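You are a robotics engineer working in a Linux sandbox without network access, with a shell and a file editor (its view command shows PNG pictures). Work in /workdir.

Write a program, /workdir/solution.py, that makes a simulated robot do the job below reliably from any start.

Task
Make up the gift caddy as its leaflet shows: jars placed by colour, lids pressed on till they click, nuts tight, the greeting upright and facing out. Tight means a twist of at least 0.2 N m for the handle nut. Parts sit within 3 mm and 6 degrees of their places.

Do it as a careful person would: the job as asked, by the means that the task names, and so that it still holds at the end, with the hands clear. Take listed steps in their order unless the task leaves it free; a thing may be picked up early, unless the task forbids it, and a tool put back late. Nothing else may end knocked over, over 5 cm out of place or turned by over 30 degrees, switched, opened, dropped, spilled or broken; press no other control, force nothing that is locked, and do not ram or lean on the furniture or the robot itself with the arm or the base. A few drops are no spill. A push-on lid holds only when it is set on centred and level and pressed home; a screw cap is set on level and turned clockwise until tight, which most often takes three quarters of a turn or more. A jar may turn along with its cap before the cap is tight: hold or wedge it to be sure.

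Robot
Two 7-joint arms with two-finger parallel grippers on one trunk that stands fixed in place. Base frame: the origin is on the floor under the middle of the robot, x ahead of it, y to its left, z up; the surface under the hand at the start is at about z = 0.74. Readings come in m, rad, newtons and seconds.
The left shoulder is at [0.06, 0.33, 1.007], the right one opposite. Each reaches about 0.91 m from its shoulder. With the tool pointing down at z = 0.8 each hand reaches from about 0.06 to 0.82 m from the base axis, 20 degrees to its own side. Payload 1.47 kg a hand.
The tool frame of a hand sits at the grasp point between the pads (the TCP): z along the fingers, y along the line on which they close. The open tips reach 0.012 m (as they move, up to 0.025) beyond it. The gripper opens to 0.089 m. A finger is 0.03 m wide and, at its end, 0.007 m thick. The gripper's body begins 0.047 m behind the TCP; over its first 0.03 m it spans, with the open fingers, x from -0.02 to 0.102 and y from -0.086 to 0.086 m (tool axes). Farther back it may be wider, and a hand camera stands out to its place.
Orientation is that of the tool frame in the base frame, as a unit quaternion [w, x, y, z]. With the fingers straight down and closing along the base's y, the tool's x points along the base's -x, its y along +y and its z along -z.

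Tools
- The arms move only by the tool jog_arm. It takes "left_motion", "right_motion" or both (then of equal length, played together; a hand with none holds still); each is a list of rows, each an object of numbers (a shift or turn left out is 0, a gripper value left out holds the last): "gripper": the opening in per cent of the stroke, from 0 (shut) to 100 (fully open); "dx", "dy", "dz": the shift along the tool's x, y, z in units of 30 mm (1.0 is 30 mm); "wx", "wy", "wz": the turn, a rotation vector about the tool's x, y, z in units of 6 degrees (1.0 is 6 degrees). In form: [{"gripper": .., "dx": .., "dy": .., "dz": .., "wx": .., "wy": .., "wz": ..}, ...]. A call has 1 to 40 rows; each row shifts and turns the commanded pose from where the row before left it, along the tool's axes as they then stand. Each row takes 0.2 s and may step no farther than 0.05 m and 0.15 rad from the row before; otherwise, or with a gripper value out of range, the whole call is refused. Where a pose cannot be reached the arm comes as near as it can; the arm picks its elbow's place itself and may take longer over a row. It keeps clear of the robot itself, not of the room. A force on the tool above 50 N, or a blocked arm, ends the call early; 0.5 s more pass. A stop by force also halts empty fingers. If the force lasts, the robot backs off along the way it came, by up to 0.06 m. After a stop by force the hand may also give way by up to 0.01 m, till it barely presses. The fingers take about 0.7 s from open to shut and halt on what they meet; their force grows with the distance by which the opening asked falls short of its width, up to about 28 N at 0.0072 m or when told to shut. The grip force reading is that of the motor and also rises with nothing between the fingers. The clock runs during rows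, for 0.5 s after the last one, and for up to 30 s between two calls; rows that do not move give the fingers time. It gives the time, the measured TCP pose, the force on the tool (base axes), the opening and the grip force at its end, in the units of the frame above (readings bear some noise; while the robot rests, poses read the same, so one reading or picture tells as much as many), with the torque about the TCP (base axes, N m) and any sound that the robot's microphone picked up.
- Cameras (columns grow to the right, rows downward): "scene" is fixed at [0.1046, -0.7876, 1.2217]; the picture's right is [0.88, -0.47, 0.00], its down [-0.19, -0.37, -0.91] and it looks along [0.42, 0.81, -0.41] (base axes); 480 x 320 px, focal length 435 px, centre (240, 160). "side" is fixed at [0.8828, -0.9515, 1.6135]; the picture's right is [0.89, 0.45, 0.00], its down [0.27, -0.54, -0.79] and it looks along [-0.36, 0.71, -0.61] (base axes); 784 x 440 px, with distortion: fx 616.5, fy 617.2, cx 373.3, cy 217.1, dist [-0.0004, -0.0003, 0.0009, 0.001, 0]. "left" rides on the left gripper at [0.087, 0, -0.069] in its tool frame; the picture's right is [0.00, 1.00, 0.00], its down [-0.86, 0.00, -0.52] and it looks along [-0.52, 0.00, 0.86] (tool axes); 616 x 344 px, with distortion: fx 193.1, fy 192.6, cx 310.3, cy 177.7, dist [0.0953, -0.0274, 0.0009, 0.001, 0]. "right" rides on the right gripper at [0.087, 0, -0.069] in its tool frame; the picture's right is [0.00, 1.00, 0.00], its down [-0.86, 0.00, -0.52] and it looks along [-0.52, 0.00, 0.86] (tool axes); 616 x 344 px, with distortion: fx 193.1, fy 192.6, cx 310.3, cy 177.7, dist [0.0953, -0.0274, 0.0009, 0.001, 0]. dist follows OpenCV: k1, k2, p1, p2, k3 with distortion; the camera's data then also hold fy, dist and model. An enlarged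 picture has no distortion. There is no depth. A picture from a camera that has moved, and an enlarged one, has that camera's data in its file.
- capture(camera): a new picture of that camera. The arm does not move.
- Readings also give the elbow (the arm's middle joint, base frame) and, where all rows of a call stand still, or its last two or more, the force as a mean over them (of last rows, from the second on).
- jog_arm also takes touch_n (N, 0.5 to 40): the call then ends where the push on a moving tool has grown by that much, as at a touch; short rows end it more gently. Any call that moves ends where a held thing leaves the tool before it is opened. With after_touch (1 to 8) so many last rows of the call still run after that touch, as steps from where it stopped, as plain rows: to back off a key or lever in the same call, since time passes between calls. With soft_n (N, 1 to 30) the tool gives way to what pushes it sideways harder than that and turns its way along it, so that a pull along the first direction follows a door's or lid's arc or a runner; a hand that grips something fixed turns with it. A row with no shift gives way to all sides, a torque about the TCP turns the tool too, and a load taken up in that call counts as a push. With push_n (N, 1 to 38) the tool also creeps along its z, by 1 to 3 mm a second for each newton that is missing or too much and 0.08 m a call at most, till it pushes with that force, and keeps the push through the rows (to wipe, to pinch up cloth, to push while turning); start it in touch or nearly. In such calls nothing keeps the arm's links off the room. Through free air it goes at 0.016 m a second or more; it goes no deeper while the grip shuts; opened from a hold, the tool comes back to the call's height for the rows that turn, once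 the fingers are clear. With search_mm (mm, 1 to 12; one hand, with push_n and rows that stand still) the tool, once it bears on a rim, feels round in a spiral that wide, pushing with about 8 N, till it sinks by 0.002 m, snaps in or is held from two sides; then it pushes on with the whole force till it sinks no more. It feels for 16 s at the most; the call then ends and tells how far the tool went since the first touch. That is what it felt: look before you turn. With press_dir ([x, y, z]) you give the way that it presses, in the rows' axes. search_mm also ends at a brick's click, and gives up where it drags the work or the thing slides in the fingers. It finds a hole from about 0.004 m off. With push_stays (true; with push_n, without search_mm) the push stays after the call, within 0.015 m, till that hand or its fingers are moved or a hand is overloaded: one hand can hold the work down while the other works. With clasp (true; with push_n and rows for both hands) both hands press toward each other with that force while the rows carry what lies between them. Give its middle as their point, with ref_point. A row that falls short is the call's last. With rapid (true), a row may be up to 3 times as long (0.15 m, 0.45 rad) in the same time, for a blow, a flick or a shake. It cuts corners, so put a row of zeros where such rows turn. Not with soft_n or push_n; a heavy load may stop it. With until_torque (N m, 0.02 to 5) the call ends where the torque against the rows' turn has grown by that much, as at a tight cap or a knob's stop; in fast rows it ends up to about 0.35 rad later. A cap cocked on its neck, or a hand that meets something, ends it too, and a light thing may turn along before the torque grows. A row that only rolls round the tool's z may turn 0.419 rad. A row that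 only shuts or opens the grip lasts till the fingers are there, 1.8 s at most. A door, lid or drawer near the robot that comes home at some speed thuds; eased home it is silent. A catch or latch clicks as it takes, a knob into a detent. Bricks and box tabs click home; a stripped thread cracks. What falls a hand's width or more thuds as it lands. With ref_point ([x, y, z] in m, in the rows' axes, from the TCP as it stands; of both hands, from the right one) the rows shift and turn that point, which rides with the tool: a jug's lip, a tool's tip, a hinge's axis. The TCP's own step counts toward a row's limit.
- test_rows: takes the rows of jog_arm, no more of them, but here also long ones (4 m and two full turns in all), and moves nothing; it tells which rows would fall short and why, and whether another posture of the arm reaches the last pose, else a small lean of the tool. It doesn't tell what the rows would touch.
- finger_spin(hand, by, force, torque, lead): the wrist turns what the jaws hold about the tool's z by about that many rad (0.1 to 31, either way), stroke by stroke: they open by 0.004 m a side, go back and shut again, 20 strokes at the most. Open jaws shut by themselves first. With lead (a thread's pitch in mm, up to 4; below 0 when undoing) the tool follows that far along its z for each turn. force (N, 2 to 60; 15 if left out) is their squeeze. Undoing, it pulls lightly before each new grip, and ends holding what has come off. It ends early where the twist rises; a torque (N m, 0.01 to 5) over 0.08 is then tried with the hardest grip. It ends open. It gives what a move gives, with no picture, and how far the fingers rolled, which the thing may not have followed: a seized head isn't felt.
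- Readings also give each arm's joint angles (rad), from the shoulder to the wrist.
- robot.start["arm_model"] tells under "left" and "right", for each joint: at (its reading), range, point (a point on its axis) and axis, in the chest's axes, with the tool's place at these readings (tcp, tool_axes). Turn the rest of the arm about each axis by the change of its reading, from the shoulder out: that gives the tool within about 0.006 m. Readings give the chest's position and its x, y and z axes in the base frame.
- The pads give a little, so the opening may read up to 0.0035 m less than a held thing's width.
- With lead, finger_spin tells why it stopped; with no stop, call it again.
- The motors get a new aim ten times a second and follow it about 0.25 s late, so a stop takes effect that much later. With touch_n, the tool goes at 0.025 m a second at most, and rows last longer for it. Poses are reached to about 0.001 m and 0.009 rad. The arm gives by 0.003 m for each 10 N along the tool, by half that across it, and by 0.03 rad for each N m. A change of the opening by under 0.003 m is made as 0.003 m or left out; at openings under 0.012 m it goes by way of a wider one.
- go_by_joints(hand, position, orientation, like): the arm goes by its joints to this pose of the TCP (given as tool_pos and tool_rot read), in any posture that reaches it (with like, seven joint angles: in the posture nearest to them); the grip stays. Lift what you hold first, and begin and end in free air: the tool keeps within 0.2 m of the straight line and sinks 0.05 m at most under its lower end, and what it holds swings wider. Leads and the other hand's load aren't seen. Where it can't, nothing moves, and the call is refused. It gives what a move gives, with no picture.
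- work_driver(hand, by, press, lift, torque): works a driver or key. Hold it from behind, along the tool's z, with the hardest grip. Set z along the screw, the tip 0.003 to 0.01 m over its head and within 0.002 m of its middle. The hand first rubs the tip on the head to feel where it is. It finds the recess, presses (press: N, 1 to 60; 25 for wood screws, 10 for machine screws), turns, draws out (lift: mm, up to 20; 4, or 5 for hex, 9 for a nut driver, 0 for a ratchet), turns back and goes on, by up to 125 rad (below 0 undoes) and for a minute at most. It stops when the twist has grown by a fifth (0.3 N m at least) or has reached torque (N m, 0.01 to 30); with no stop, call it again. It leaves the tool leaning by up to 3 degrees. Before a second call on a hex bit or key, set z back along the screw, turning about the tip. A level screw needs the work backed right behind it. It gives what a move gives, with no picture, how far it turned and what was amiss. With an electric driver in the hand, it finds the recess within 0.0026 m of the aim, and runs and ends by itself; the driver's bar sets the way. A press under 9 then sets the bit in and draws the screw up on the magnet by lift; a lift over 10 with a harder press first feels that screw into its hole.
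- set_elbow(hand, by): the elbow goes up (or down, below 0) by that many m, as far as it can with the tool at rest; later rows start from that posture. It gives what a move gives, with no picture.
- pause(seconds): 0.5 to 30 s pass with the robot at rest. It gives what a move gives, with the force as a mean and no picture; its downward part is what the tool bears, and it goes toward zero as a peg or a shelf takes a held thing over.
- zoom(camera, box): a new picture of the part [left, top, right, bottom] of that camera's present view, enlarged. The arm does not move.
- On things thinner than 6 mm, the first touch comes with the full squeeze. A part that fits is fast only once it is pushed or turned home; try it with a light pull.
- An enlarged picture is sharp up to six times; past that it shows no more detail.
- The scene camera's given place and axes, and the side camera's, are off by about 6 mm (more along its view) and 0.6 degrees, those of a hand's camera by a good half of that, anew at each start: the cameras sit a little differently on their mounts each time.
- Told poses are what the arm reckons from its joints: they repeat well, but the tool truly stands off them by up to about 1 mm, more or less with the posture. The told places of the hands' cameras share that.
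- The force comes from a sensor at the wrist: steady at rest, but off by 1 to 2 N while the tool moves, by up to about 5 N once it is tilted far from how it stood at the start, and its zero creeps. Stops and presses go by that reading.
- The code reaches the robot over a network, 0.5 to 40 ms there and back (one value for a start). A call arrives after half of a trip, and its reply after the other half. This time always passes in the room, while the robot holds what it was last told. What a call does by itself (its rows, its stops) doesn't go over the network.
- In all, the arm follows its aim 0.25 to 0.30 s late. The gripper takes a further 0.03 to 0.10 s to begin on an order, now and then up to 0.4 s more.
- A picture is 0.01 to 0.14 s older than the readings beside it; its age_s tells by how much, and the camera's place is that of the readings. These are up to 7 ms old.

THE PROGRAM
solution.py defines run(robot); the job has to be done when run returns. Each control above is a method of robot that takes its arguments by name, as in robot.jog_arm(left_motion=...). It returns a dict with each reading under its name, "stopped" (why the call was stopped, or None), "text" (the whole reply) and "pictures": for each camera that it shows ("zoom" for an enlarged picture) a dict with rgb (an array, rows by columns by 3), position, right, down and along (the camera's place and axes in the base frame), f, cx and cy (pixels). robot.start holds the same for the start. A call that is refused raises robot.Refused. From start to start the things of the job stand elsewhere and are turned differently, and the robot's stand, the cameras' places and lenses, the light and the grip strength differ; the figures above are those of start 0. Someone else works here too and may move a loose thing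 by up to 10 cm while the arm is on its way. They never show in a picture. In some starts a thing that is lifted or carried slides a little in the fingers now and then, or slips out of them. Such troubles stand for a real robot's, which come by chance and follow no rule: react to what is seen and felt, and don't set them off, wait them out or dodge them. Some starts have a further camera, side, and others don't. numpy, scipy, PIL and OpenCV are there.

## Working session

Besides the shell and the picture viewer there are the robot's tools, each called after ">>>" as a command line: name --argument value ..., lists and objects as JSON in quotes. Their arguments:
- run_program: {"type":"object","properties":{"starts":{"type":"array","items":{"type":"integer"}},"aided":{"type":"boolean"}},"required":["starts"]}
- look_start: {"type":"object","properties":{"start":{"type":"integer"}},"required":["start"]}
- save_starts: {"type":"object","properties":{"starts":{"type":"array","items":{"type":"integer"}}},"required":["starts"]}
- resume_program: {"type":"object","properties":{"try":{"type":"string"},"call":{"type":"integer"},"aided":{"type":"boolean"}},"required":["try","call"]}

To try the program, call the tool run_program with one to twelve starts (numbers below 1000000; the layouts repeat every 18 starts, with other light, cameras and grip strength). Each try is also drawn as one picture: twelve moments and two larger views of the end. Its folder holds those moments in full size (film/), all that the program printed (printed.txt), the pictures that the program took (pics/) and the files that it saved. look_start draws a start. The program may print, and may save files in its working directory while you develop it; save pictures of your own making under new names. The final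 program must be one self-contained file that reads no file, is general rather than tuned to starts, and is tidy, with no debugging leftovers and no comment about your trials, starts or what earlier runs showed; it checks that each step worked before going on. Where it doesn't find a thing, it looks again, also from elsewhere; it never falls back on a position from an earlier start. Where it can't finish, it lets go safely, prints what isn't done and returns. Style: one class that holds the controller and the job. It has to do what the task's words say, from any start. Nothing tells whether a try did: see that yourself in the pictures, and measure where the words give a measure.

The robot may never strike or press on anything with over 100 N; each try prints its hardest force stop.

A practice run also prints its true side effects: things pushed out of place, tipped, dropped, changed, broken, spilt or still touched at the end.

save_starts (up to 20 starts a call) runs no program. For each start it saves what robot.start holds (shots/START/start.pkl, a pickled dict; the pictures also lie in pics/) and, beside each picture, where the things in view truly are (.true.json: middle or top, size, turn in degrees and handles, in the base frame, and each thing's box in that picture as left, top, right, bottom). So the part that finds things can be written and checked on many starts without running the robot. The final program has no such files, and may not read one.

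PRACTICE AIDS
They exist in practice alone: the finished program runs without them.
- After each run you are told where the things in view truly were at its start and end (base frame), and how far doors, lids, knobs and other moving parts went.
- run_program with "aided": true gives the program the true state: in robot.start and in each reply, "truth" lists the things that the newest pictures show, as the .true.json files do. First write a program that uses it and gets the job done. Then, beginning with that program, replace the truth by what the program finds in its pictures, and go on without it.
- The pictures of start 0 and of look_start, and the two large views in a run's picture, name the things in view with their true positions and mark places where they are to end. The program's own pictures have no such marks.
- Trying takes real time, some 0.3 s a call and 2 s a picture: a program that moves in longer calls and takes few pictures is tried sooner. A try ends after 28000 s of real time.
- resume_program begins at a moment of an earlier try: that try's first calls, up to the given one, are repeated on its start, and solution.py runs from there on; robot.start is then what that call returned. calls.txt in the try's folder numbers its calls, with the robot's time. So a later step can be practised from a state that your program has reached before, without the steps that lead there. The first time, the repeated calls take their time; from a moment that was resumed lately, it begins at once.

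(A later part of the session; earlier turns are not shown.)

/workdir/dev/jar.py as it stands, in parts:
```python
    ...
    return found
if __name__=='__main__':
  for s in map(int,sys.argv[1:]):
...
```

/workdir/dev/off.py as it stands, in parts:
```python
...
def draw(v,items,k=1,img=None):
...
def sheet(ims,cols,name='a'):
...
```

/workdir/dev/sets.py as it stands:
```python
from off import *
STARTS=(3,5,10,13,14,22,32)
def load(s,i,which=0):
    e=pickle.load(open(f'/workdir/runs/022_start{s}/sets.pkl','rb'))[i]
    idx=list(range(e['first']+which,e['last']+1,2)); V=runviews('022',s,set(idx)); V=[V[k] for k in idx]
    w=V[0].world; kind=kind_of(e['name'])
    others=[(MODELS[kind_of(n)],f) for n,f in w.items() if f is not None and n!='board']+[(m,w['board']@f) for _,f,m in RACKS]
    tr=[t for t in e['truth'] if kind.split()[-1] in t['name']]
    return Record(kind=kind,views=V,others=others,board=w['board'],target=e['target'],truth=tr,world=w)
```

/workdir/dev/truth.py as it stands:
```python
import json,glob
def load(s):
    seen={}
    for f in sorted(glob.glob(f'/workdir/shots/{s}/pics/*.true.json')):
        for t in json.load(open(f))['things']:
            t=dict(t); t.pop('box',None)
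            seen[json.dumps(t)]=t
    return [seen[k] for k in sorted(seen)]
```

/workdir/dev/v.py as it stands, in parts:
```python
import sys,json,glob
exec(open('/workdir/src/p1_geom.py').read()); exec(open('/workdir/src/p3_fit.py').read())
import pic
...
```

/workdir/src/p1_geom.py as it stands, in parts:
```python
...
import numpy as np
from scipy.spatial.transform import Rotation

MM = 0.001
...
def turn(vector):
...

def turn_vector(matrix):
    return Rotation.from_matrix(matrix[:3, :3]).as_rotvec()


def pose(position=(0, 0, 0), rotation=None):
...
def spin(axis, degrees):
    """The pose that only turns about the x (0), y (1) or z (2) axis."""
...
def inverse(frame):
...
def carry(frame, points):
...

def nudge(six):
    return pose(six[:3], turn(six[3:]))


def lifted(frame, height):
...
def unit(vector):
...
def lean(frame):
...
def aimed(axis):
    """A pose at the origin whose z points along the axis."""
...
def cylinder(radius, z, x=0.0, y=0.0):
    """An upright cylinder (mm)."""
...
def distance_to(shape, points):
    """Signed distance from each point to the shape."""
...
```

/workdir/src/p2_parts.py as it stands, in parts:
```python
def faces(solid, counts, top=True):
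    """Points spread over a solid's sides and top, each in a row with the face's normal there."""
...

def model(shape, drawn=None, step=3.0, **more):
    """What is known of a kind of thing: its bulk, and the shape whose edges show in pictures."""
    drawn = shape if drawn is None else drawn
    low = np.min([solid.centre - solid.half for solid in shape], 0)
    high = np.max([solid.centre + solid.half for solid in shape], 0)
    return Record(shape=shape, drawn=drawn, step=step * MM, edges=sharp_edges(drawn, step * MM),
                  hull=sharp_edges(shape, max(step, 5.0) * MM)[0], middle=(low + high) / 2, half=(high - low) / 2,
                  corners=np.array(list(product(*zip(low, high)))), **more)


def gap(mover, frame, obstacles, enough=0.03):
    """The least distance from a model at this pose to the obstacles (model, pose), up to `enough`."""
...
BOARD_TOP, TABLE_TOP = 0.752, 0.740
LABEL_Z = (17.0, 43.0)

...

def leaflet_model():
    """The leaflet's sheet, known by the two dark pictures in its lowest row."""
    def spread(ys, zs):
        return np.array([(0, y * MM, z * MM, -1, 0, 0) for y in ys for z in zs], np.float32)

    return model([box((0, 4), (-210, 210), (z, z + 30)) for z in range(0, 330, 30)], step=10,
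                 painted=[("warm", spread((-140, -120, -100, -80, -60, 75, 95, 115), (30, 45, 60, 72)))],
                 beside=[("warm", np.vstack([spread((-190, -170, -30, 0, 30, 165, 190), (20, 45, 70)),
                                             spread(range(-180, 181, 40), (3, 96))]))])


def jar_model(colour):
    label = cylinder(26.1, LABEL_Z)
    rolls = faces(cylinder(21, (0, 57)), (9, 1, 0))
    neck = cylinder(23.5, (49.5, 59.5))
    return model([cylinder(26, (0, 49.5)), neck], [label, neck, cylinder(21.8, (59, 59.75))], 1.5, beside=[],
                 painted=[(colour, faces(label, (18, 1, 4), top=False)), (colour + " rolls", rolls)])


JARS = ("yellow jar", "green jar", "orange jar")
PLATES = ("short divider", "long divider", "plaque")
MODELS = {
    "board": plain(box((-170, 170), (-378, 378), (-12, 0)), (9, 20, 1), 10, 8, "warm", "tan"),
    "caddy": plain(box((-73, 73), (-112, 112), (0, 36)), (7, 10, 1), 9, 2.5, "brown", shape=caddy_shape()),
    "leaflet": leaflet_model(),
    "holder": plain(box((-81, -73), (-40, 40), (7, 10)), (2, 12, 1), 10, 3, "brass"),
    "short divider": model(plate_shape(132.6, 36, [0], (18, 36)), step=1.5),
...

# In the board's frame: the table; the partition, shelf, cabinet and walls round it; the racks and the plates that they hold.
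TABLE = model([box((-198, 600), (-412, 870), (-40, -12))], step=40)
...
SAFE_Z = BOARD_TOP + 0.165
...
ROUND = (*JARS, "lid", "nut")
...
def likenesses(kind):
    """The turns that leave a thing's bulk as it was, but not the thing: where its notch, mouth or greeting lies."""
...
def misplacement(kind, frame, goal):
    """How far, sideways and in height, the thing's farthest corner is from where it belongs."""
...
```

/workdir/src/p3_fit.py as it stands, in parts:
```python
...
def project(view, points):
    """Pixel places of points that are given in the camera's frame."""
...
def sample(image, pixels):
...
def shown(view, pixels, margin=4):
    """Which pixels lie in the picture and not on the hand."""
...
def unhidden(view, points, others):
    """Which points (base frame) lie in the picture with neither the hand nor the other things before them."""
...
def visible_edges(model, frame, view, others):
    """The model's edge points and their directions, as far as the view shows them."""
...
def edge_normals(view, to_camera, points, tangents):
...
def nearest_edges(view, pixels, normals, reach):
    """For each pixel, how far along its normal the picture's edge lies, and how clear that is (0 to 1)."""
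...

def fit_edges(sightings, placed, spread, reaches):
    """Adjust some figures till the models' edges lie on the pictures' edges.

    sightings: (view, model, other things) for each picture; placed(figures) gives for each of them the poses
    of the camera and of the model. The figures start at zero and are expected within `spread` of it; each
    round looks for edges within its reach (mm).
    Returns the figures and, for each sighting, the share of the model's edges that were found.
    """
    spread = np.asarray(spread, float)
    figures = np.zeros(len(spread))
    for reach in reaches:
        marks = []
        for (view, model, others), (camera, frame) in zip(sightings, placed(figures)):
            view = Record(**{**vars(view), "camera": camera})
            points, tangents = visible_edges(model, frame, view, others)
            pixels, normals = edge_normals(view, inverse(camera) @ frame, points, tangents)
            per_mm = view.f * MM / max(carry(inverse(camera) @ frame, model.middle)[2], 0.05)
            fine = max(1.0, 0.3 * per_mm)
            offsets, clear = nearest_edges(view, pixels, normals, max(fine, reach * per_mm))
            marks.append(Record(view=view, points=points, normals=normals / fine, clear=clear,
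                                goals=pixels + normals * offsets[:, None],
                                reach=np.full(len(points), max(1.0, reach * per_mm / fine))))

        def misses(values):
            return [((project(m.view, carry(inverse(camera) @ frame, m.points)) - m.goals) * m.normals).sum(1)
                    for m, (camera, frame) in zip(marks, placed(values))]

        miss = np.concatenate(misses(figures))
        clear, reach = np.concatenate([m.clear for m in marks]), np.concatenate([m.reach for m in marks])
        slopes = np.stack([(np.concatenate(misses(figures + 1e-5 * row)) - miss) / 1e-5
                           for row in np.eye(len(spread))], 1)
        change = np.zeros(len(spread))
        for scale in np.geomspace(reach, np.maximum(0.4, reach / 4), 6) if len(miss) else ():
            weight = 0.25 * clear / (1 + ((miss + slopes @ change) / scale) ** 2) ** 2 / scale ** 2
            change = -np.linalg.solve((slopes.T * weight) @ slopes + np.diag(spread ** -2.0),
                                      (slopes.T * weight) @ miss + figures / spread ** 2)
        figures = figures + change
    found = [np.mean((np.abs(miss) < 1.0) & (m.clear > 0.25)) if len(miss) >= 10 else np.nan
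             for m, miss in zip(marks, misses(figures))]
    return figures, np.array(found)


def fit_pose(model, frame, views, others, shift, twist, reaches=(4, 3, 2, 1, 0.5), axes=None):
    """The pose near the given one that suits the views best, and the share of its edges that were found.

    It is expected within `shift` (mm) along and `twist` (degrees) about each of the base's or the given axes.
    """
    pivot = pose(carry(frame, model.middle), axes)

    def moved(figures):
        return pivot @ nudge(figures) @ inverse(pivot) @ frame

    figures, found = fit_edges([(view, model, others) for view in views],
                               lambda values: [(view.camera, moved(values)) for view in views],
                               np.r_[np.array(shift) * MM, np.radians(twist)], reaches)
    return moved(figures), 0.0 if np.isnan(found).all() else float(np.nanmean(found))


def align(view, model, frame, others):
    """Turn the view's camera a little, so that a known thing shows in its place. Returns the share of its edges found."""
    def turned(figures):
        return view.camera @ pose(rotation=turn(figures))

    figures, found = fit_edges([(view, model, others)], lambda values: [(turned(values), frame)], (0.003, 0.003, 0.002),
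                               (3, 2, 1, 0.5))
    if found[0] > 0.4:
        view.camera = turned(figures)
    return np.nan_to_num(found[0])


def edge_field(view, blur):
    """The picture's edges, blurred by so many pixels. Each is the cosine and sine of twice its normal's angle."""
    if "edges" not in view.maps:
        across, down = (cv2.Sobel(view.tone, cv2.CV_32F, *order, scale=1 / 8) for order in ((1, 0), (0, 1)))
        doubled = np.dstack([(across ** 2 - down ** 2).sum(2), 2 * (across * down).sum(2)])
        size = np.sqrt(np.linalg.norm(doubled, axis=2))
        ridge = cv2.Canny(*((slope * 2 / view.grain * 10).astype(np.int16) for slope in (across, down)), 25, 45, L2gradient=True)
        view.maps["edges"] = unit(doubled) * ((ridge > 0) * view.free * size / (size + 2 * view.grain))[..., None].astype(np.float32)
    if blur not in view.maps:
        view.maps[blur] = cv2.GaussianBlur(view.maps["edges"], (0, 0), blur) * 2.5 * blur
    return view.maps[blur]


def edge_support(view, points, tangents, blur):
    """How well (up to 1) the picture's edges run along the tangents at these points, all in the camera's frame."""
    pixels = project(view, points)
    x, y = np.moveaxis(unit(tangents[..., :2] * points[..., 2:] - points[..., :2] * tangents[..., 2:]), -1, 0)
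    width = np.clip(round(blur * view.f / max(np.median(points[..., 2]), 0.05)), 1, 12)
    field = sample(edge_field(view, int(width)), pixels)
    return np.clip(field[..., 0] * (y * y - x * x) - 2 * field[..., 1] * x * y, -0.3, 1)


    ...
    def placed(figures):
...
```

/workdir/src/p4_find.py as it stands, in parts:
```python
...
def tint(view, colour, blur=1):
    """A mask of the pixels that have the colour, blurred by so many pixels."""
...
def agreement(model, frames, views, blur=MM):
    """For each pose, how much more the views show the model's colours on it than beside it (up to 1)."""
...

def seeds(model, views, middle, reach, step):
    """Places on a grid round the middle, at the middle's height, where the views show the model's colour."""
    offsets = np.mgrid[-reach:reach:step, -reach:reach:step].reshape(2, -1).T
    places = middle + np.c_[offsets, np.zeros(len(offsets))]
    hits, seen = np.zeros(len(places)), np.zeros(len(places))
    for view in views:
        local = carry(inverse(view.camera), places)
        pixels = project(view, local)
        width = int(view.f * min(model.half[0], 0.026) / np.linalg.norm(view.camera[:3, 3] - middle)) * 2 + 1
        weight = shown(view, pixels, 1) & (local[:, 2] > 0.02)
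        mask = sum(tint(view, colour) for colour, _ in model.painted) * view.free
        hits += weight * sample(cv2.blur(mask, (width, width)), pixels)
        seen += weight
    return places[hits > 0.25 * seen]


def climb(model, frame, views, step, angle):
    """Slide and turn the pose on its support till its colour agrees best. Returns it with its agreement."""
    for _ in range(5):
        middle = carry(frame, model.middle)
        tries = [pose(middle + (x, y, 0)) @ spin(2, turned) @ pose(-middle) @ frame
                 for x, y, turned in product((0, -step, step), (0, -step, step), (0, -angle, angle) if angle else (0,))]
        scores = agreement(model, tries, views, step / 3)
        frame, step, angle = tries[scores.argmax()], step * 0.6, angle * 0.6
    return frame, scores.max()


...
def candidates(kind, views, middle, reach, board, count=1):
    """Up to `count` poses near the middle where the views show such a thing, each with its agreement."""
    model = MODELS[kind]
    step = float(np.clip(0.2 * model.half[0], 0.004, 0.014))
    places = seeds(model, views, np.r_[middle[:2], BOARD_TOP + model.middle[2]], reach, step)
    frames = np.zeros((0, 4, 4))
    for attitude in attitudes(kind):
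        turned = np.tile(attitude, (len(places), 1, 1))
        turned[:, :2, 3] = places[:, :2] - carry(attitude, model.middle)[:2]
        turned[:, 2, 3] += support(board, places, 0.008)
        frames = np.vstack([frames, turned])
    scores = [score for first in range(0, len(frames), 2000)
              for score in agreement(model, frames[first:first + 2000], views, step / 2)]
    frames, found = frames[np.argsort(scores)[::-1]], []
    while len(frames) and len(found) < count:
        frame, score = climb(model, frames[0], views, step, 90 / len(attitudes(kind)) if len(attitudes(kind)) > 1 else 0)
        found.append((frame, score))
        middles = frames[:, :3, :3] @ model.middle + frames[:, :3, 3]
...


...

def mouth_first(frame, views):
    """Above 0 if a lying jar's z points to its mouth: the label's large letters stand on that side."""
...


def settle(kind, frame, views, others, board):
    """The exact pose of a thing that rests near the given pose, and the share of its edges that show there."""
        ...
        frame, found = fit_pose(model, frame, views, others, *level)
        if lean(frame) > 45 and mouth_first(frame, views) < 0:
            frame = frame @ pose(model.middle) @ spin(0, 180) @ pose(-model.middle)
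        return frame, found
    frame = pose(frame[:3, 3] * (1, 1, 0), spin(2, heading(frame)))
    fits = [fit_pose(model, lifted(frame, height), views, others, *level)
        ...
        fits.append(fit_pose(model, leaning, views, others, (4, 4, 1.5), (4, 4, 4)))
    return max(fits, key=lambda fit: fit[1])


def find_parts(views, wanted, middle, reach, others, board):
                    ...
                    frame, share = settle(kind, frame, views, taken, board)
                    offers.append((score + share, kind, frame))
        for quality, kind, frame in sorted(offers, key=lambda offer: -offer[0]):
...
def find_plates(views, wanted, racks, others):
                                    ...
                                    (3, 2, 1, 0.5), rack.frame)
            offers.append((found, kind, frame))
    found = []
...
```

```bash
cd /workdir && cp -r src old/src_022 && python3 - <<'E'
p='src/p1_geom.py'; s=open(p).read()
s=s.replace("from scipy.spatial.transform import Rotation\n","from scipy.linalg import block_diag\nfrom scipy.spatial import KDTree\nfrom scipy.spatial.transform import Rotation\n")
s=s.replace('''def nudge(six):''','''def poses(positions, rotations):
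    result = np.tile(np.eye(4), (len(positions), 1, 1))
    result[:, :3, 3], result[:, :3, :3] = positions, rotations
    return result


def nudge(six):''')
open(p,'w').write(s)

p='src/p2_parts.py'; s=open(p).read()
a=s.index('def jar_model'); b=s.index('JARS = (')
s=s[:a]+'''def jar_model(colour):
    """A jar's glass hardly shows, so it is known by its label and its rolls."""
    label = cylinder(26.1, LABEL_Z)
    rolls = faces(cylinder(21, (0, 57)), (9, 1, 0))
    return model([cylinder(26, (0, 49.5)), cylinder(23.5, (49.5, 59.5))], [label], 1.5, beside=[],
                 painted=[(colour, faces(label, (18, 1, 4), top=False)), (colour + " rolls", rolls)])


'''+s[b:]
s=s.replace("LABEL_Z = (17.0, 43.0)","LABEL_Z = (17.2, 43.3)")
s=s.replace('''    def spread(ys, zs):
        return np.array([(0, y * MM, z * MM, -1, 0, 0) for y in ys for z in zs], np.float32)

''','')
s=s.replace("spread((-140","front((-140").replace("[spread((-190","[front((-190").replace("spread(range(-180","front(range(-180")
s=s.replace('''def leaflet_model():''','''def front(ys, zs, x=0):
    """Points (mm) on a face that looks along -x, each in a row with that normal."""
    return np.array([(x * MM, y * MM, z * MM, -1, 0, 0) for y in ys for z in zs], np.float32)


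def leaflet_model():''')
s=s.replace('''# In the board's frame: the table;''','''# Where a thing bears print, and where it bears less or none: a label's large letters stand toward the jar's mouth,
# and the greeting has a short line over a long one.
PRINT = {
    **dict.fromkeys(JARS, [faces(cylinder(26.1, z), (72, 1, 6), top=False) for z in ((31, 39), (21, 29))]),
    "plaque": [np.vstack([front(range(-21, 22), range(16, 20), -2), front(range(-12, 13), range(26, 30), -2)]),
               np.vstack([front([*range(-22, -16), *range(17, 23)], range(25, 30), -2),
                          -front(range(-21, 22, 2), range(-29, -15, 2), -2)])],
}

# In the board's frame: the table;''')
open(p,'w').write(s)

p='src/p3_fit.py'; s=open(p).read()
a=s.index('def fit_edges'); b=s.index('def fit_pose')
s=s[:a]+'''def fit_edges(sightings, placed, spread, reaches):
    """Adjust some figures till the models' edges lie on the pictures' edges.

    sightings: (view, model, other things) for each picture; placed(figures) gives for each of them the poses
    of the camera and of the model. The figures start at zero and are expected within `spread` of it; each
    round looks for edges within its reach (mm). Each camera may also point a little off, as the arm's posture has it.
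    Returns the figures and, for each sighting, the share of the model's edges that were found.
    """
    count = len(spread)
    spread = np.r_[spread, np.full(3 * len(sightings), 0.0015)]
    figures = np.zeros(len(spread))

    def pointed(values):
        return [(camera @ pose(rotation=turn(off)), frame)
                for (camera, frame), off in zip(placed(values[:count]), values[count:].reshape(-1, 3))]

    for reach in reaches:
        marks = []
        for (view, model, others), (camera, frame) in zip(sightings, pointed(figures)):
            view = Record(**{**vars(view), "camera": camera})
            points, tangents = visible_edges(model, frame, view, others)
            pixels, normals = edge_normals(view, inverse(camera) @ frame, points, tangents)
            per_mm = view.f * MM / max(carry(inverse(camera) @ frame, model.middle)[2], 0.05)
            fine = max(1.0, 0.3 * per_mm)
            offsets, clear = nearest_edges(view, pixels, normals, max(fine, reach * per_mm))
            marks.append(Record(view=view, points=points, normals=normals / fine, clear=clear,
                                goals=pixels + normals * offsets[:, None],
                                reach=np.full(len(points), max(1.0, reach * per_mm / fine))))

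        def misses(values):
            return [((project(m.view, carry(inverse(camera) @ frame, m.points)) - m.goals) * m.normals).sum(1)
                    for m, (camera, frame) in zip(marks, pointed(values))]

        miss = np.concatenate(misses(figures))
        clear, reach = np.concatenate([m.clear for m in marks]), np.concatenate([m.reach for m in marks])
        slopes = np.stack([(np.concatenate(misses(figures + 1e-5 * row)) - miss) / 1e-5
                           for row in block_diag(np.eye(count), np.tile(np.eye(3), len(marks)))], 1)
        owner = np.repeat(np.eye(len(marks)), [len(m.points) for m in marks], 0)
        slopes = np.hstack([slopes[:, :count], np.tile(slopes[:, count:], len(marks)) * np.repeat(owner, 3, 1)])
        change = np.zeros(len(spread))
        for scale in np.geomspace(reach, np.maximum(0.4, reach / 4), 6) if len(miss) else ():
            weight = 0.25 * clear / (1 + ((miss + slopes @ change) / scale) ** 2) ** 2 / scale ** 2
            change = -np.linalg.solve((slopes.T * weight) @ slopes + np.diag(spread ** -2.0),
                                      (slopes.T * weight) @ miss + figures / spread ** 2)
        figures = figures + change
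    found = [np.mean((np.abs(miss) < 1.0) & (m.clear > 0.25)) if len(miss) >= 10 else np.nan
             for m, miss in zip(marks, misses(figures))]
    return figures[:count], np.array(found)


'''+s[b:]
s=s.replace('''    """The pose near the given one that suits the views best, and the share of its edges that were found.

''','''    """The pose near the given one that suits the views best, and the share of its edges found (nan if none is in view).

''')
s=s.replace("return moved(figures), 0.0 if np.isnan(found).all() else float(np.nanmean(found))","return moved(figures), np.nan if np.isnan(found).all() else np.nanmean(found)")
s=s.replace("(0.003, 0.003, 0.002),\n                               (3, 2, 1, 0.5))","(0.005, 0.005, 0.003),\n                               (5, 3, 2, 1, 0.5))")
a=s.index('def edge_field'); b=s.index('def edge_support')
s=s[:a]+'''def edge_field(view, blur=0):
    """The picture's edges, blurred by so many pixels. Each is the cosine and sine of twice its normal's angle."""
    if 0 not in view.maps:
        across, down = (cv2.Sobel(view.tone, cv2.CV_32F, *order, scale=1 / 8) for order in ((1, 0), (0, 1)))
        doubled = np.dstack([(across ** 2 - down ** 2).sum(2), 2 * (across * down).sum(2)])
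        size = np.sqrt(np.linalg.norm(doubled, axis=2))
        ridge = cv2.Canny(*((slope * 20 / view.grain).astype(np.int16) for slope in (across, down)), 25, 45, L2gradient=True)
        view.maps[0] = unit(doubled) * ((ridge > 0) * view.free * size / (size + 2 * view.grain))[..., None].astype(np.float32)
    if blur not in view.maps:
        view.maps[blur] = cv2.GaussianBlur(view.maps[0], (0, 0), blur) * 2.5 * blur
    return view.maps[blur]


'''+s[b:]
open(p,'w').write(s)

p='src/p4_find.py'; s=open(p).read()
a=s.index('def mouth_first'); b=s.index('def settle')
s=s[:a]+'''def legibility(kind, frame, views, others):
    """How well the views bear out the print that the thing has at this pose: above 0 if more for than against."""
    total = 0.0
    for view, (sign, rows) in product(views, zip((1, -1), PRINT[kind])):
        points, eye = carry(frame, rows[:, :3]), view.camera[:3, 3]
        points = points[((unit(eye - points) * (rows[:, 3:] @ frame[:3, :3].T)).sum(1) > 0.4) & unhidden(view, points, others)]
        strokes = cv2.GaussianBlur(np.linalg.norm(edge_field(view), axis=2), (0, 0), 1.5)
        total += sign * (sample(strokes, project(view, carry(inverse(view.camera), points))) - 0.08).sum()
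    return total


def right_way(kind, frame, views, others):
    """The pose turned so that the thing's print reads as the views show it."""
    return max((frame @ turned for turned in likenesses(kind)), key=lambda twin: legibility(kind, twin, views, others))


'''+s[b:]
s=s.replace('''        if lean(frame) > 45 and mouth_first(frame, views) < 0:
            frame = frame @ pose(model.middle) @ spin(0, 180) @ pose(-model.middle)
        return frame, found
''','''        return right_way(kind, frame, views, others) if lean(frame) > 45 else frame, found
''')
s=s.replace("return max(fits, key=lambda fit: fit[1])","return max(fits, key=lambda fit: np.nan_to_num(fit[1]))")
s=s.replace("offers.append((score + share, kind, frame))","offers.append((score + np.nan_to_num(share), kind, frame))")
s=s.replace("offers.append((found, kind, frame))","offers.append((np.nan_to_num(found), kind, frame))")
s=s.rstrip('\n')+'''


# ---------------------------------------------------------------- finding a thing however it lies

def strange_edges(view, colour, others):
    """The picture's edges of this colour (or any) that no known thing accounts for, or None if there are none.

    For each of their pixels this gives its ray, and the normal of the plane through the eye and the edge;
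    for each pixel of the picture, which of them is nearest and how far (pixels) it is.
    """
    field = edge_field(view)
    rows, columns = np.nonzero(field.any(2) & (tint(view, colour, 2) > 0.12 if colour else True))
    known = [np.full((1, 4), -99.0)]
    for model, frame in others:
        pixels, normals = edge_normals(view, inverse(view.camera) @ frame, *visible_edges(model, frame, view, others))
        known.append(np.c_[pixels, 3 * (normals ** 2 @ (1, -1)), 6 * normals.prod(1)])
    strange = KDTree(np.vstack(known)).query(np.c_[columns, rows, 3 * unit(field[rows, columns])])[0] > 2.2
    rows, columns = rows[strange], columns[strange]
    if len(rows) == 0:
        return None
    blank = np.ones_like(view.free)
    blank[rows, columns] = 0
    distance, labels = cv2.distanceTransformWithLabels(blank, cv2.DIST_L2, 5, labelType=cv2.DIST_LABEL_PIXEL)
    angle = 0.5 * np.arctan2(*field[rows, columns].T[::-1])
    rays = np.c_[(np.c_[columns, rows] - view.centre) / view.f, np.ones(len(rows))]
    planes = np.cross(rays, np.c_[-np.sin(angle), np.cos(angle), 0 * angle])
    return Record(view=view, rays=unit(rays) @ view.camera[:3, :3].T, planes=unit(planes) @ view.camera[:3, :3].T,
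                  nearest=labels - 1, distance=distance)


def trace(own, rest, middle, reach):
    """Follow the rays of one view's edges to where the other views agree best. Returns rows of point and direction."""
    eye, heights = own.view.camera[:3, 3], np.arange(TABLE_TOP - MM, SAFE_Z, 0.8 * MM)
    chosen = np.flatnonzero(np.linalg.norm(np.cross(own.rays, middle - eye), axis=1) < reach)
    chosen = chosen[::len(chosen) // 2500 + 1]
    rays, planes = own.rays[chosen], own.planes[chosen]
    points = (eye + rays[:, None] * ((heights - eye[2]) / np.minimum(rays[:, 2:], -0.1))[..., None]).astype(np.float32)
    weights, nearest = [], []
    for other in rest:
        pixels = project(other.view, carry(inverse(other.view.camera), points)).round()
        columns, rows = np.moveaxis(np.clip(pixels, 0, np.array(other.distance.shape[::-1]) - 1).astype(int), -1, 0)
        blur = max(1.0, 0.8 * MM * other.view.f / np.linalg.norm(other.view.camera[:3, 3] - middle))
        weights.append(np.exp(-0.5 * (other.distance[rows, columns] / blur) ** 2))
        nearest.append(other.nearest[rows, columns])
    ray, step = np.nonzero(sum(weights) > 1.6)
    normals = np.stack([other.planes[table[ray, step]] for other, table in zip(rest, nearest)], 1)
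    askew = unit(np.cross(normals, planes[ray, None])) @ normals.transpose(0, 2, 1)
    votes = np.stack([table[ray, step] for table in weights], 1)[:, None] * np.exp(-50 * askew ** 2)
    votes = votes[np.arange(len(votes)), votes.sum(2).argmax(1)]
    scores = np.zeros(points.shape[:2])
    scores[ray, step] = votes.sum(1)
    best = (step == scores.argmax(1)[ray]) & (votes.sum(1) > 1.6)
    normals = np.hstack([normals[best] * np.sqrt(votes[best, :, None]), planes[ray[best], None]])
    spread, axes = np.linalg.eigh(normals.transpose(0, 2, 1) @ normals)
    return np.c_[points[ray[best], step[best]], axes[:, :, 0]][spread[:, 1] > 0.03]


def wires(views, colour, middle, reach, others):
    """Points in space on the edges of unknown things, their directions, and how well each lines up with its neighbours."""
    edges = [found for view in views if (found := strange_edges(view, colour, others))]
    found = np.vstack([np.zeros((0, 6))] + [trace(own, [other for other in edges if other is not own], middle, reach)
                                            for own in edges if len(edges) > 2])
    for model, frame in others:
        found = found[distance_to(model.shape, carry(inverse(frame), found[:, :3])) > MM]
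    points, tangents = found[:, :3], found[:, 3:]
    distance, near = KDTree(points).query(points, 40, distance_upper_bound=0.006)
    near = np.where(np.isfinite(distance), near, np.arange(len(points))[:, None])
    off = points[near] - points[:, None]
    along, aside = np.abs((off * tangents[:, None]).sum(2)), np.linalg.norm(np.cross(off, tangents[:, None]), axis=2)
    in_line = (along > 0.5 * MM) & (aside < 0.7 * MM + 0.2 * along) & (np.abs((tangents[near] * tangents[:, None]).sum(2)) > 0.93)
    share = in_line.sum(1) / (np.isfinite(distance).sum(1) + 5)
    return Record(points=points[share > 0.07], tangents=tangents[share > 0.07], share=share[share > 0.07])


def edge_pairs(points, tangents, weights, span, count, chance):
    """Random pairs of edge points, up to `span` apart: figures that don't depend on a pair's pose, and a frame that does."""
    a, b = chance.choice(len(points), (2, 300000), p=weights / weights.sum())
    length, x = np.linalg.norm(points[b] - points[a], axis=1), unit(points[b] - points[a])
    s, t = (tangents[end] * chance.choice((-1, 1), (len(end), 1)) for end in (a, b))
    across = [np.cross(x, tangent) for tangent in (s, t)]
    good = np.flatnonzero((length > span / 4) & (length < span) & ((across[0] * across[1]).sum(1) > -0.1)
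                          & (np.linalg.norm(sum(across), axis=1) > 0.7))[:count]
    x, y = x[good], unit(sum(across)[good])
    axes = np.stack([x, y, np.cross(x, y)], 2)
    figures = np.c_[length[good] / MM, 8 * (s[good, None] @ axes)[:, 0], 8 * (t[good, None] @ axes)[:, 0]]
    return figures, poses((points[a[good]] + points[b[good]]) / 2, axes)


def wire_guesses(model, wire):
    """Poses at which many of the model's edges run along the wires, best first."""
    def marks(points, tangents):
        """Edge points as places in a space where those of like direction are near each other."""
        return np.concatenate([points / MM, 4 * tangents ** 2, 5.7 * tangents * np.roll(tangents, 1, -1)], -1)

    if len(wire.points) < 20:
        return []
    chance, span = np.random.default_rng(0), min(2 * model.half.max(), 0.09)
    seen, places = edge_pairs(wire.points, wire.tangents, wire.share ** 2, span, 6000, chance)
    known, origins = edge_pairs(*model.edges, np.ones(len(model.edges[0])), span, 100000, chance)
    distance, match = KDTree(known).query(seen, 4, distance_upper_bound=2.5)
    frames = places[np.nonzero(np.isfinite(distance))[0]] @ np.linalg.inv(origins[match[np.isfinite(distance)]])
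    tree = KDTree(marks(wire.points, wire.tangents))
    for number, reach in ((40, 4), (120, 5), (120, 5), (120, 4), (120, 3), (120, 2.5), (120, 2.5), (120, 2.5)):
        pick = chance.permutation(len(model.edges[0]))[:number]
        points, tangents = (values[pick] @ frames[:, :3, :3].transpose(0, 2, 1) for values in model.edges)
        distance, near = tree.query(marks(points + frames[:, None, :3, 3], tangents), distance_upper_bound=1.5 * reach)
        near = np.minimum(near, len(wire.points) - 1)
        fit = np.exp(-2 * (distance / reach) ** 2) * np.sqrt(wire.share[near])
        frames, points, tangents, near, fit = (values[np.argsort(-fit.sum(1))[:400]] for values in (frames, points, tangents, near, fit))
        across = np.eye(3) - tangents[..., None] * tangents[..., None, :]
        slopes = np.concatenate([across, np.cross(points[..., None, :], across) / 0.03], -1)
        weighted = (slopes * fit[..., None, None]).swapaxes(-1, -2)
        miss = wire.points[near] - points - frames[:, None, :3, 3]
        step = np.linalg.solve((weighted @ slopes).sum(1) + 0.2 * np.eye(6), (weighted @ miss[..., None]).sum(1))[..., 0]
        frames = poses(frames[:, :3, 3] + step[:, :3], cv2_turns(step[:, 3:] / 0.03) @ frames[:, :3, :3])
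    return list(frames)


def cv2_turns(vectors):
    return np.array([turn(vector) for vector in vectors]).reshape(-1, 3, 3)


def colour_guesses(model, views, middle, reach, others):
    """Poses near the middle at which the views show the model's colours, best first."""
    chance = np.random.default_rng(0)
    places = np.mgrid[-reach:reach:0.006, -reach:reach:0.006, TABLE_TOP + model.half.min():BOARD_TOP + 0.1:0.006]
    places = places.reshape(3, -1).T + middle * (1, 1, 0)
    places = places[np.argsort(-presence(model, views, places))[:6000]]
    for other, frame in others:
        places = places[distance_to(other.shape, carry(inverse(frame), places)) > 0.8 * model.half.min()]
    found = []
    while len(places) and len(found) < 8:
        near = np.linalg.norm(places - places[0], axis=1) < 0.02
        middles, places = chance.choice(places[near], 1500), places[~near]
        turns = Rotation.from_quat(chance.normal(size=(1500, 4))).as_matrix()
        for spread in (1, 0.7, 0.5, 0.3, 0.2, 0.1):
            frames = poses(middles - turns @ model.middle, turns)
            scores = agreement(model, frames, views, (0.7 + 2 * spread) * MM)
            for other, frame in others:
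                scores -= 20 * np.maximum(0.9 * model.half.min() - distance_to(other.shape, carry(inverse(frame), middles)), 0)
            best = np.argsort(-scores)[np.arange(300) % 15]
            middles = middles[best] + chance.normal(0, 5 * MM * spread, (300, 3))
            turns = cv2_turns(chance.normal(0, 0.25 * spread, (300, 3))) @ turns[best]
        found.append((scores.max(), frames[scores.argmax()]))
    return [frame for _, frame in sorted(found, key=lambda entry: -entry[0])]


def guesses(kind, views, middle, reach, others):
    """A few different poses near the middle at which such a thing may lie."""
    model, kept = MODELS[kind], []
    colour = model.painted[0][0] if model.painted else None
    for frame in colour_guesses(model, views, middle, reach, others) if kind in JARS \\
            else wire_guesses(model, wires(views, colour, middle, reach, others)):
        if len(kept) < 5 and all(max(misplacement(kind, frame @ turned, other)) > 0.005
                                 for other in kept for turned in likenesses(kind)):
            kept.append(frame)
    return kept


def levelled(kind, frame, others):
    """The pose with a slight lean taken out and set down on what lies just under it, or None if it leans more."""
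    model, up = MODELS[kind], frame[2, :3]
    slight = np.abs(up) < 0.1
    if kind in ROUND:
        slight[:2] = np.hypot(*up[:2]) < 0.1
    if slight.sum() < (1 if kind in ROUND else 2):
        return None
    middle = carry(frame, model.middle)
    frame = pose(middle) @ inverse(aimed(frame[:3, :3] @ (up * ~slight))) @ pose(-middle) @ frame
    frame = lifted(frame, 0.003)
    drop = gap(model, frame, others, 0.007)
    return lifted(frame, -drop) if 0 < drop < 0.006 else None


def locate(kind, frames, views, others):
    """The exact pose, near one of the given ones, of a thing that rests on the others. None if the views don't show one."""
    model, offers = MODELS[kind], []
    for frame, turned in product(frames, [pose()] if kind in PRINT else likenesses(kind)):
        frame, found = fit_pose(model, frame @ turned, views, others, (4, 4, 4), (6, 6, 6), (4, 3, 2, 1, 0.5, 0.5))
        level = levelled(kind, frame, others)
        if level is not None:
            level, share = fit_pose(model, level, views, others, (2, 2, 0.01), (0.01, 0.01, 3), (2, 1, 0.5, 0.5))
            frame, found = (level, share) if share > found - 0.05 else (frame, found)
        coloured = agreement(model, [frame], views)[0] if model.painted else 1
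        afloat = abs(gap(model, frame, others, 0.008))
        count = sum(len(visible_edges(model, frame, view, others)[0]) for view in views)
        print("  LOC", kind, round(found, 2), round(coloured, 2), round(afloat * 1000, 1), count, (carry(frame, model.middle) * 1000).round(1), round(lean(frame)), level is frame)  # DEV
        if found > 0.5 and coloured > 0.2 and afloat < 0.006:
            offers.append(((found - 0.45 - 30 * max(afloat - MM, 0)) * count, frame))
    frame = max(offers, key=lambda offer: offer[0])[1] if offers else None
    return right_way(kind, frame, views, others) if offers and kind in PRINT and (kind not in JARS or 45 < lean(frame) < 135) else frame

'''
a=s.index('def seeds'); b=s.index('def climb')
s=s[:a]+'''def presence(model, views, places):
    """For each place, how much of the model's colours the views show round it (up to 1)."""
    hits, seen = np.zeros((2, len(places)))
    for view in views:
        local = carry(inverse(view.camera), places)
        pixels = project(view, local)
        width = int(view.f * min(model.half[0], 0.026) / np.linalg.norm(local.mean(0))) * 2 + 1
        weight = shown(view, pixels, 1) & (local[:, 2] > 0.02)
        mask = sum(tint(view, colour) for colour, _ in model.painted) * view.free
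        hits += weight * sample(cv2.blur(np.minimum(mask, 1), (width, width)), pixels)
        seen += weight
    return hits / (seen + 0.2)


'''+s[b:]
s=s.replace('''    places = seeds(model, views, np.r_[middle[:2], BOARD_TOP + model.middle[2]], reach, step)
''','''    places = np.mgrid[-reach:reach:step, -reach:reach:step, :1].reshape(3, -1).T + np.r_[middle[:2], BOARD_TOP + model.middle[2]]
    places = places[presence(model, views, places) > 0.22]
''')
s=s.replace('cv2_turns(','turns_of(').replace('''def turns_of(vectors):
    return np.array([turn(vector) for vector in vectors]).reshape(-1, 3, 3)


''','')
open(p,'w').write(s)
p='src/p1_geom.py'; s=open(p).read()
s=s.replace('''def turn_vector(matrix):''','''def turns_of(vectors):
    return np.array([turn(vector) for vector in vectors]).reshape(-1, 3, 3)


def turn_vector(matrix):''')
open(p,'w').write(s)
p='src/p2_parts.py'; s=open(p).read()
s=s.replace("def model(shape, drawn=None, step=3.0, **more):\n    \"\"\"What is known of a kind of thing: its bulk, and the shape whose edges show in pictures.\"\"\"","def model(shape, drawn=None, step=3.0, painted=(), beside=()):\n    \"\"\"What is known of a kind of thing: its bulk, the shape whose edges show in pictures, and where its colours do and don't.\"\"\"")
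s=s.replace("corners=np.array(list(product(*zip(low, high)))), **more)","corners=np.array(list(product(*zip(low, high)))), painted=painted, beside=beside)")
s=s.replace("1.5, beside=[],\n","1.5,\n")
open(p,'w').write(s)
E
grep -n "def model" -A3 src/*.py | cut -c1-170
cd dev; cat > loc.py <<'E'
from sets import *
import off
verbose=len(sys.argv)>1 and sys.argv[-1]=='v'
if not verbose: off.print=lambda *a,**k:None
def one(s,i):
    d=load(s,i); t=time.time(); m=MODELS[d.kind]; oth=d.others+[(MODELS['board'],d.board),(TABLE,d.board)]
    G=guesses(d.kind,d.views,d.target,.15,oth); t1=time.time()
    f=locate(d.kind,G,d.views,oth); t2=time.time()
    if f is None: print(s,i,d.kind,'NONE',len(G)); return d,None
    c=carry(f,m.middle); tr=min(d.truth,key=lambda t:np.linalg.norm(c-t['centre'])) if d.truth else None
    print(s,i,d.kind,f'{t1-t:.0f}+{t2-t1:.0f}s',tr and ((c-tr['centre'])*1e3).round(1),'lean',round(lean(f)),tr and tr['tilt'],flush=True)
    return d,f
if __name__=='__main__':
  ims=[]
  for a in sys.argv[1:]:
    if a=='v': continue
    s=int(a.split('/')[0])
    for i in [int(a.split('/')[1])] if '/' in a else range(8):
        d,f=one(s,i); v=d.views[1]; m=MODELS[d.kind]
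        c=d.target if f is None else carry(f,m.middle); K=2 if m.half.max()<.05 and f is not None else 1
        im=draw(v,[(m,f)] if f is not None else [],K); ims.append(label(cv2.getRectSubPix(im,(200,200),tuple(map(float,K*project(v,carry(inverse(v.camera),c))))),f'{s}/{i} {"" if f is None else round(lean(f))}'))
  pickle.dump(ims,open(f'/tmp/ims{sys.argv[1].replace("/","_")}.pkl','wb')); sheet(ims,8)
E
(python3 loc.py 3 5 13 22 > /tmp/o1 2>&1 & python3 loc.py 10 14 32 > /tmp/o2 2>&1; wait); cat /tmp/o1 /tmp/o2; python3 -c "
from off import *
sheet(pickle.load(open('/tmp/ims3.pkl','rb'))+pickle.load(open('/tmp/ims10.pkl','rb')),8)"
```

```text
src/p2_parts.py:21:def model(shape, drawn=None, step=3.0, painted=(), beside=()):
src/p2_parts.py-22-    """What is known of a kind of thing: its bulk, the shape whose edges show in pictures, and where its colours do and don't."""
src/p2_parts.py-23-    drawn = shape if drawn is None else drawn
src/p2_parts.py-24-    low = np.min([solid.centre - solid.half for solid in shape], 0)
3 0 lid 3+2s [   5.5 -111.6    0. ] lean 0 0
3 1 yellow jar 2+1s [-0.   0.2  0.7] lean 0 0
3 2 nut 3+1s [-0.8 -0.2 -0. ] lean 180 180
3 3 lid 3+3s [ 109.5 -269.6    9.6] lean 0 0
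3 4 plaque 3+1s [ 0.1  0.4 -0.1] lean 90 90
3 5 green jar 2+2s None lean 0 None
3 6 bar 3+7s [0.2 0.1 0. ] lean 180 0
3 7 nut 3+2s [-0.4 -0.2 -0. ] lean 0 0
5 0 lid 3+2s [-0.  -1.2 -0. ] lean 0 0
5 1 green jar 2+2s [ 1.2 -1.8 -0.3] lean 0 0
5 2 nut 2+1s [ 0.6 -0.4 -4.5] lean 3 180
5 3 lid 3+1s [  97.7 -332.8   21.2] lean 140 0
5 4 plaque 2+1s [-0.4 -0.3 -0.6] lean 90 90
5 5 yellow jar 2+1s [ 1.2 -0.7  0.9] lean 1 0
5 6 bar 3+4s [  8.8 -14.9   0. ] lean 0 180
5 7 nut 4+3s [ 0.6 -0.6  0. ] lean 0 0
13 0 lid 3+2s [ 22.3 -93.6   0. ] lean 0 0
13 1 green jar 2+2s [-0.7  0.1  1.8] lean 90 90
13 2 nut 3+1s [-0.3 -0.8 -0.2] lean 16 13
13 3 lid 3+4s [ -62.9 -180.     0. ] lean 0 0
13 4 plaque 3+1s [-0.2 -0.3  0.1] lean 91 89
13 5 yellow jar 2+1s [-1.  -0.  -0.3] lean 180 180
13 6 bar 3+3s [-7.4 -6.1 -2.8] lean 6 6
13 7 nut 3+2s [-0.2 -0.4 -0.1] lean 17 13
22 0 lid 3+2s [ 96.6 -24.1   0. ] lean 0 0
22 1 yellow jar 2+1s [ 4.3 -7.7  3. ] lean 62 90
22 2 nut 2+3s [ 0.2 -0.3 -0. ] lean 0 0
22 3 lid 3+1s [ 188.8 -244.9   10. ] lean 0 0
22 4 plaque 2+1s [ 0.2 -0.2 -0.9] lean 90 90
22 5 orange jar 2+1s [ 0.5 -0.5 -0.3] lean 0 0
22 6 bar 3+2s [ 0.1 -0.2 -0.9] lean 23 23
22 7 nut 2+1s [ 0.5 -0.8 -1.1] lean 40 34
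10 0 lid 3+2s [24.3 66.8  0. ] lean 0 0
10 1 green jar 2+1s [-1.2  0.8  1. ] lean 90 90
10 2 nut 2+2s [ 1.   2.2 -3.6] lean 7 180
10 3 lid 3+2s [ 193.7 -234.6    8. ] lean 0 0
10 4 plaque 3+1s [-0.1  1.2 -1. ] lean 31 148
10 5 yellow jar 2+2s [-1.8 -0.2 -0. ] lean 90 90
10 6 bar 3+6s [ 1.6 -6.7  0.6] lean 0 0
10 7 nut 3+2s [ 1.6  0.3 -3.2] lean 6 180
14 0 lid 3+2s [-0.4 -0.1  0. ] lean 0 0
14 1 yellow jar 2+2s [-1.7 -0.2 -0. ] lean 90 90
14 2 nut 3+2s [ 0.1 -0.8 -0. ] lean 180 180
14 3 lid 3+2s [ 165.6 -153.8    9.8] lean 0 0
14 4 plaque 3+1s [ 0.2 -0.8 -1.9] lean 90 90
14 5 orange jar 2+1s [ 0.4 -0.3 -0.2] lean 0 0
14 6 bar 4+5s [ 0.2 -0.   0. ] lean 0 0
14 7 nut 3+2s [-0.8 -1.1  0.3] lean 7 0
32 0 lid 3+2s [ 0.2 -0.4 -0. ] lean 0 0
32 1 yellow jar 2+2s [ 0.2  0.3 -0.1] lean 90 90
32 2 nut 3+3s [ 0.1 -1.   1.2] lean 180 180
32 3 lid 4+2s [-0.1 -0.4  0. ] lean 0 180
32 4 plaque 3+1s [ 0.  -0.3 -0.9] lean 90 90
32 5 green jar 2+2s [ 0.3 -0.2 -0.3] lean 0 0
32 6 bar 4+5s [ 0.1 -0.5  0.3] lean 90 90
32 7 nut 2+2s [ 0.3 -0.8  2.2] lean 180 180
```

```bash
cd /workdir/dev; cat > t.py <<'E'
from sets import *
import off
ims=[]
for s,i in((3,3),(32,3),(5,2),(10,7),(22,1)):
    d=load(s,i); m=MODELS[d.kind]; oth=d.others+[(MODELS['board'],d.board),(TABLE,d.board)]
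    off.print=lambda *a,**k:None
    f=locate(d.kind,guesses(d.kind,d.views,d.target,.15,oth),d.views,oth); off.print=print
    d=load(s,i,1); print(s,i); f=locate(d.kind,[f],d.views,oth) if s!=22 else f; c=carry(f,m.middle)
    for k in (0,1,2,3,5):
        v=d.views[k]; p=project(v,carry(inverse(v.camera),c)); K={'lid':2,'nut':4}.get(d.kind,2)
        im=draw(v,[(m,f)] if k in(0,) else [],K); im=cv2.getRectSubPix(im,(300,260),tuple(map(float,p*K))); ims.append(im)
sheet(ims,5)
E
python3 t.py
```

```text
3 3
  LOC lid 0.91 0.83 1.0 806 [612.4 185.4 768. ] 0 True
  LOC lid 0.88 -0.09 1.5 1364 [612.4 185.4 768.6] 180 True
32 3
  LOC lid 0.94 0.93 0.0 843 [548.8 184.7 767. ] 0 True
  LOC lid 0.88 0.07 0.0 1425 [548.9 184.7 767. ] 180 True
5 2
  LOC nut 0.8 0.62 4.7 660 [ 446.5 -130.4  754.9] 4 False
  LOC nut 0.85 0.07 1.2 901 [ 446.8 -130.4  758.5] 177 False
10 7
  LOC nut 0.81 0.87 4.8 910 [ 518.  -123.4  754.7] 3 False
  LOC nut 0.86 0.12 0.0 1363 [ 517.9 -123.3  759. ] 180 True
22 1
```

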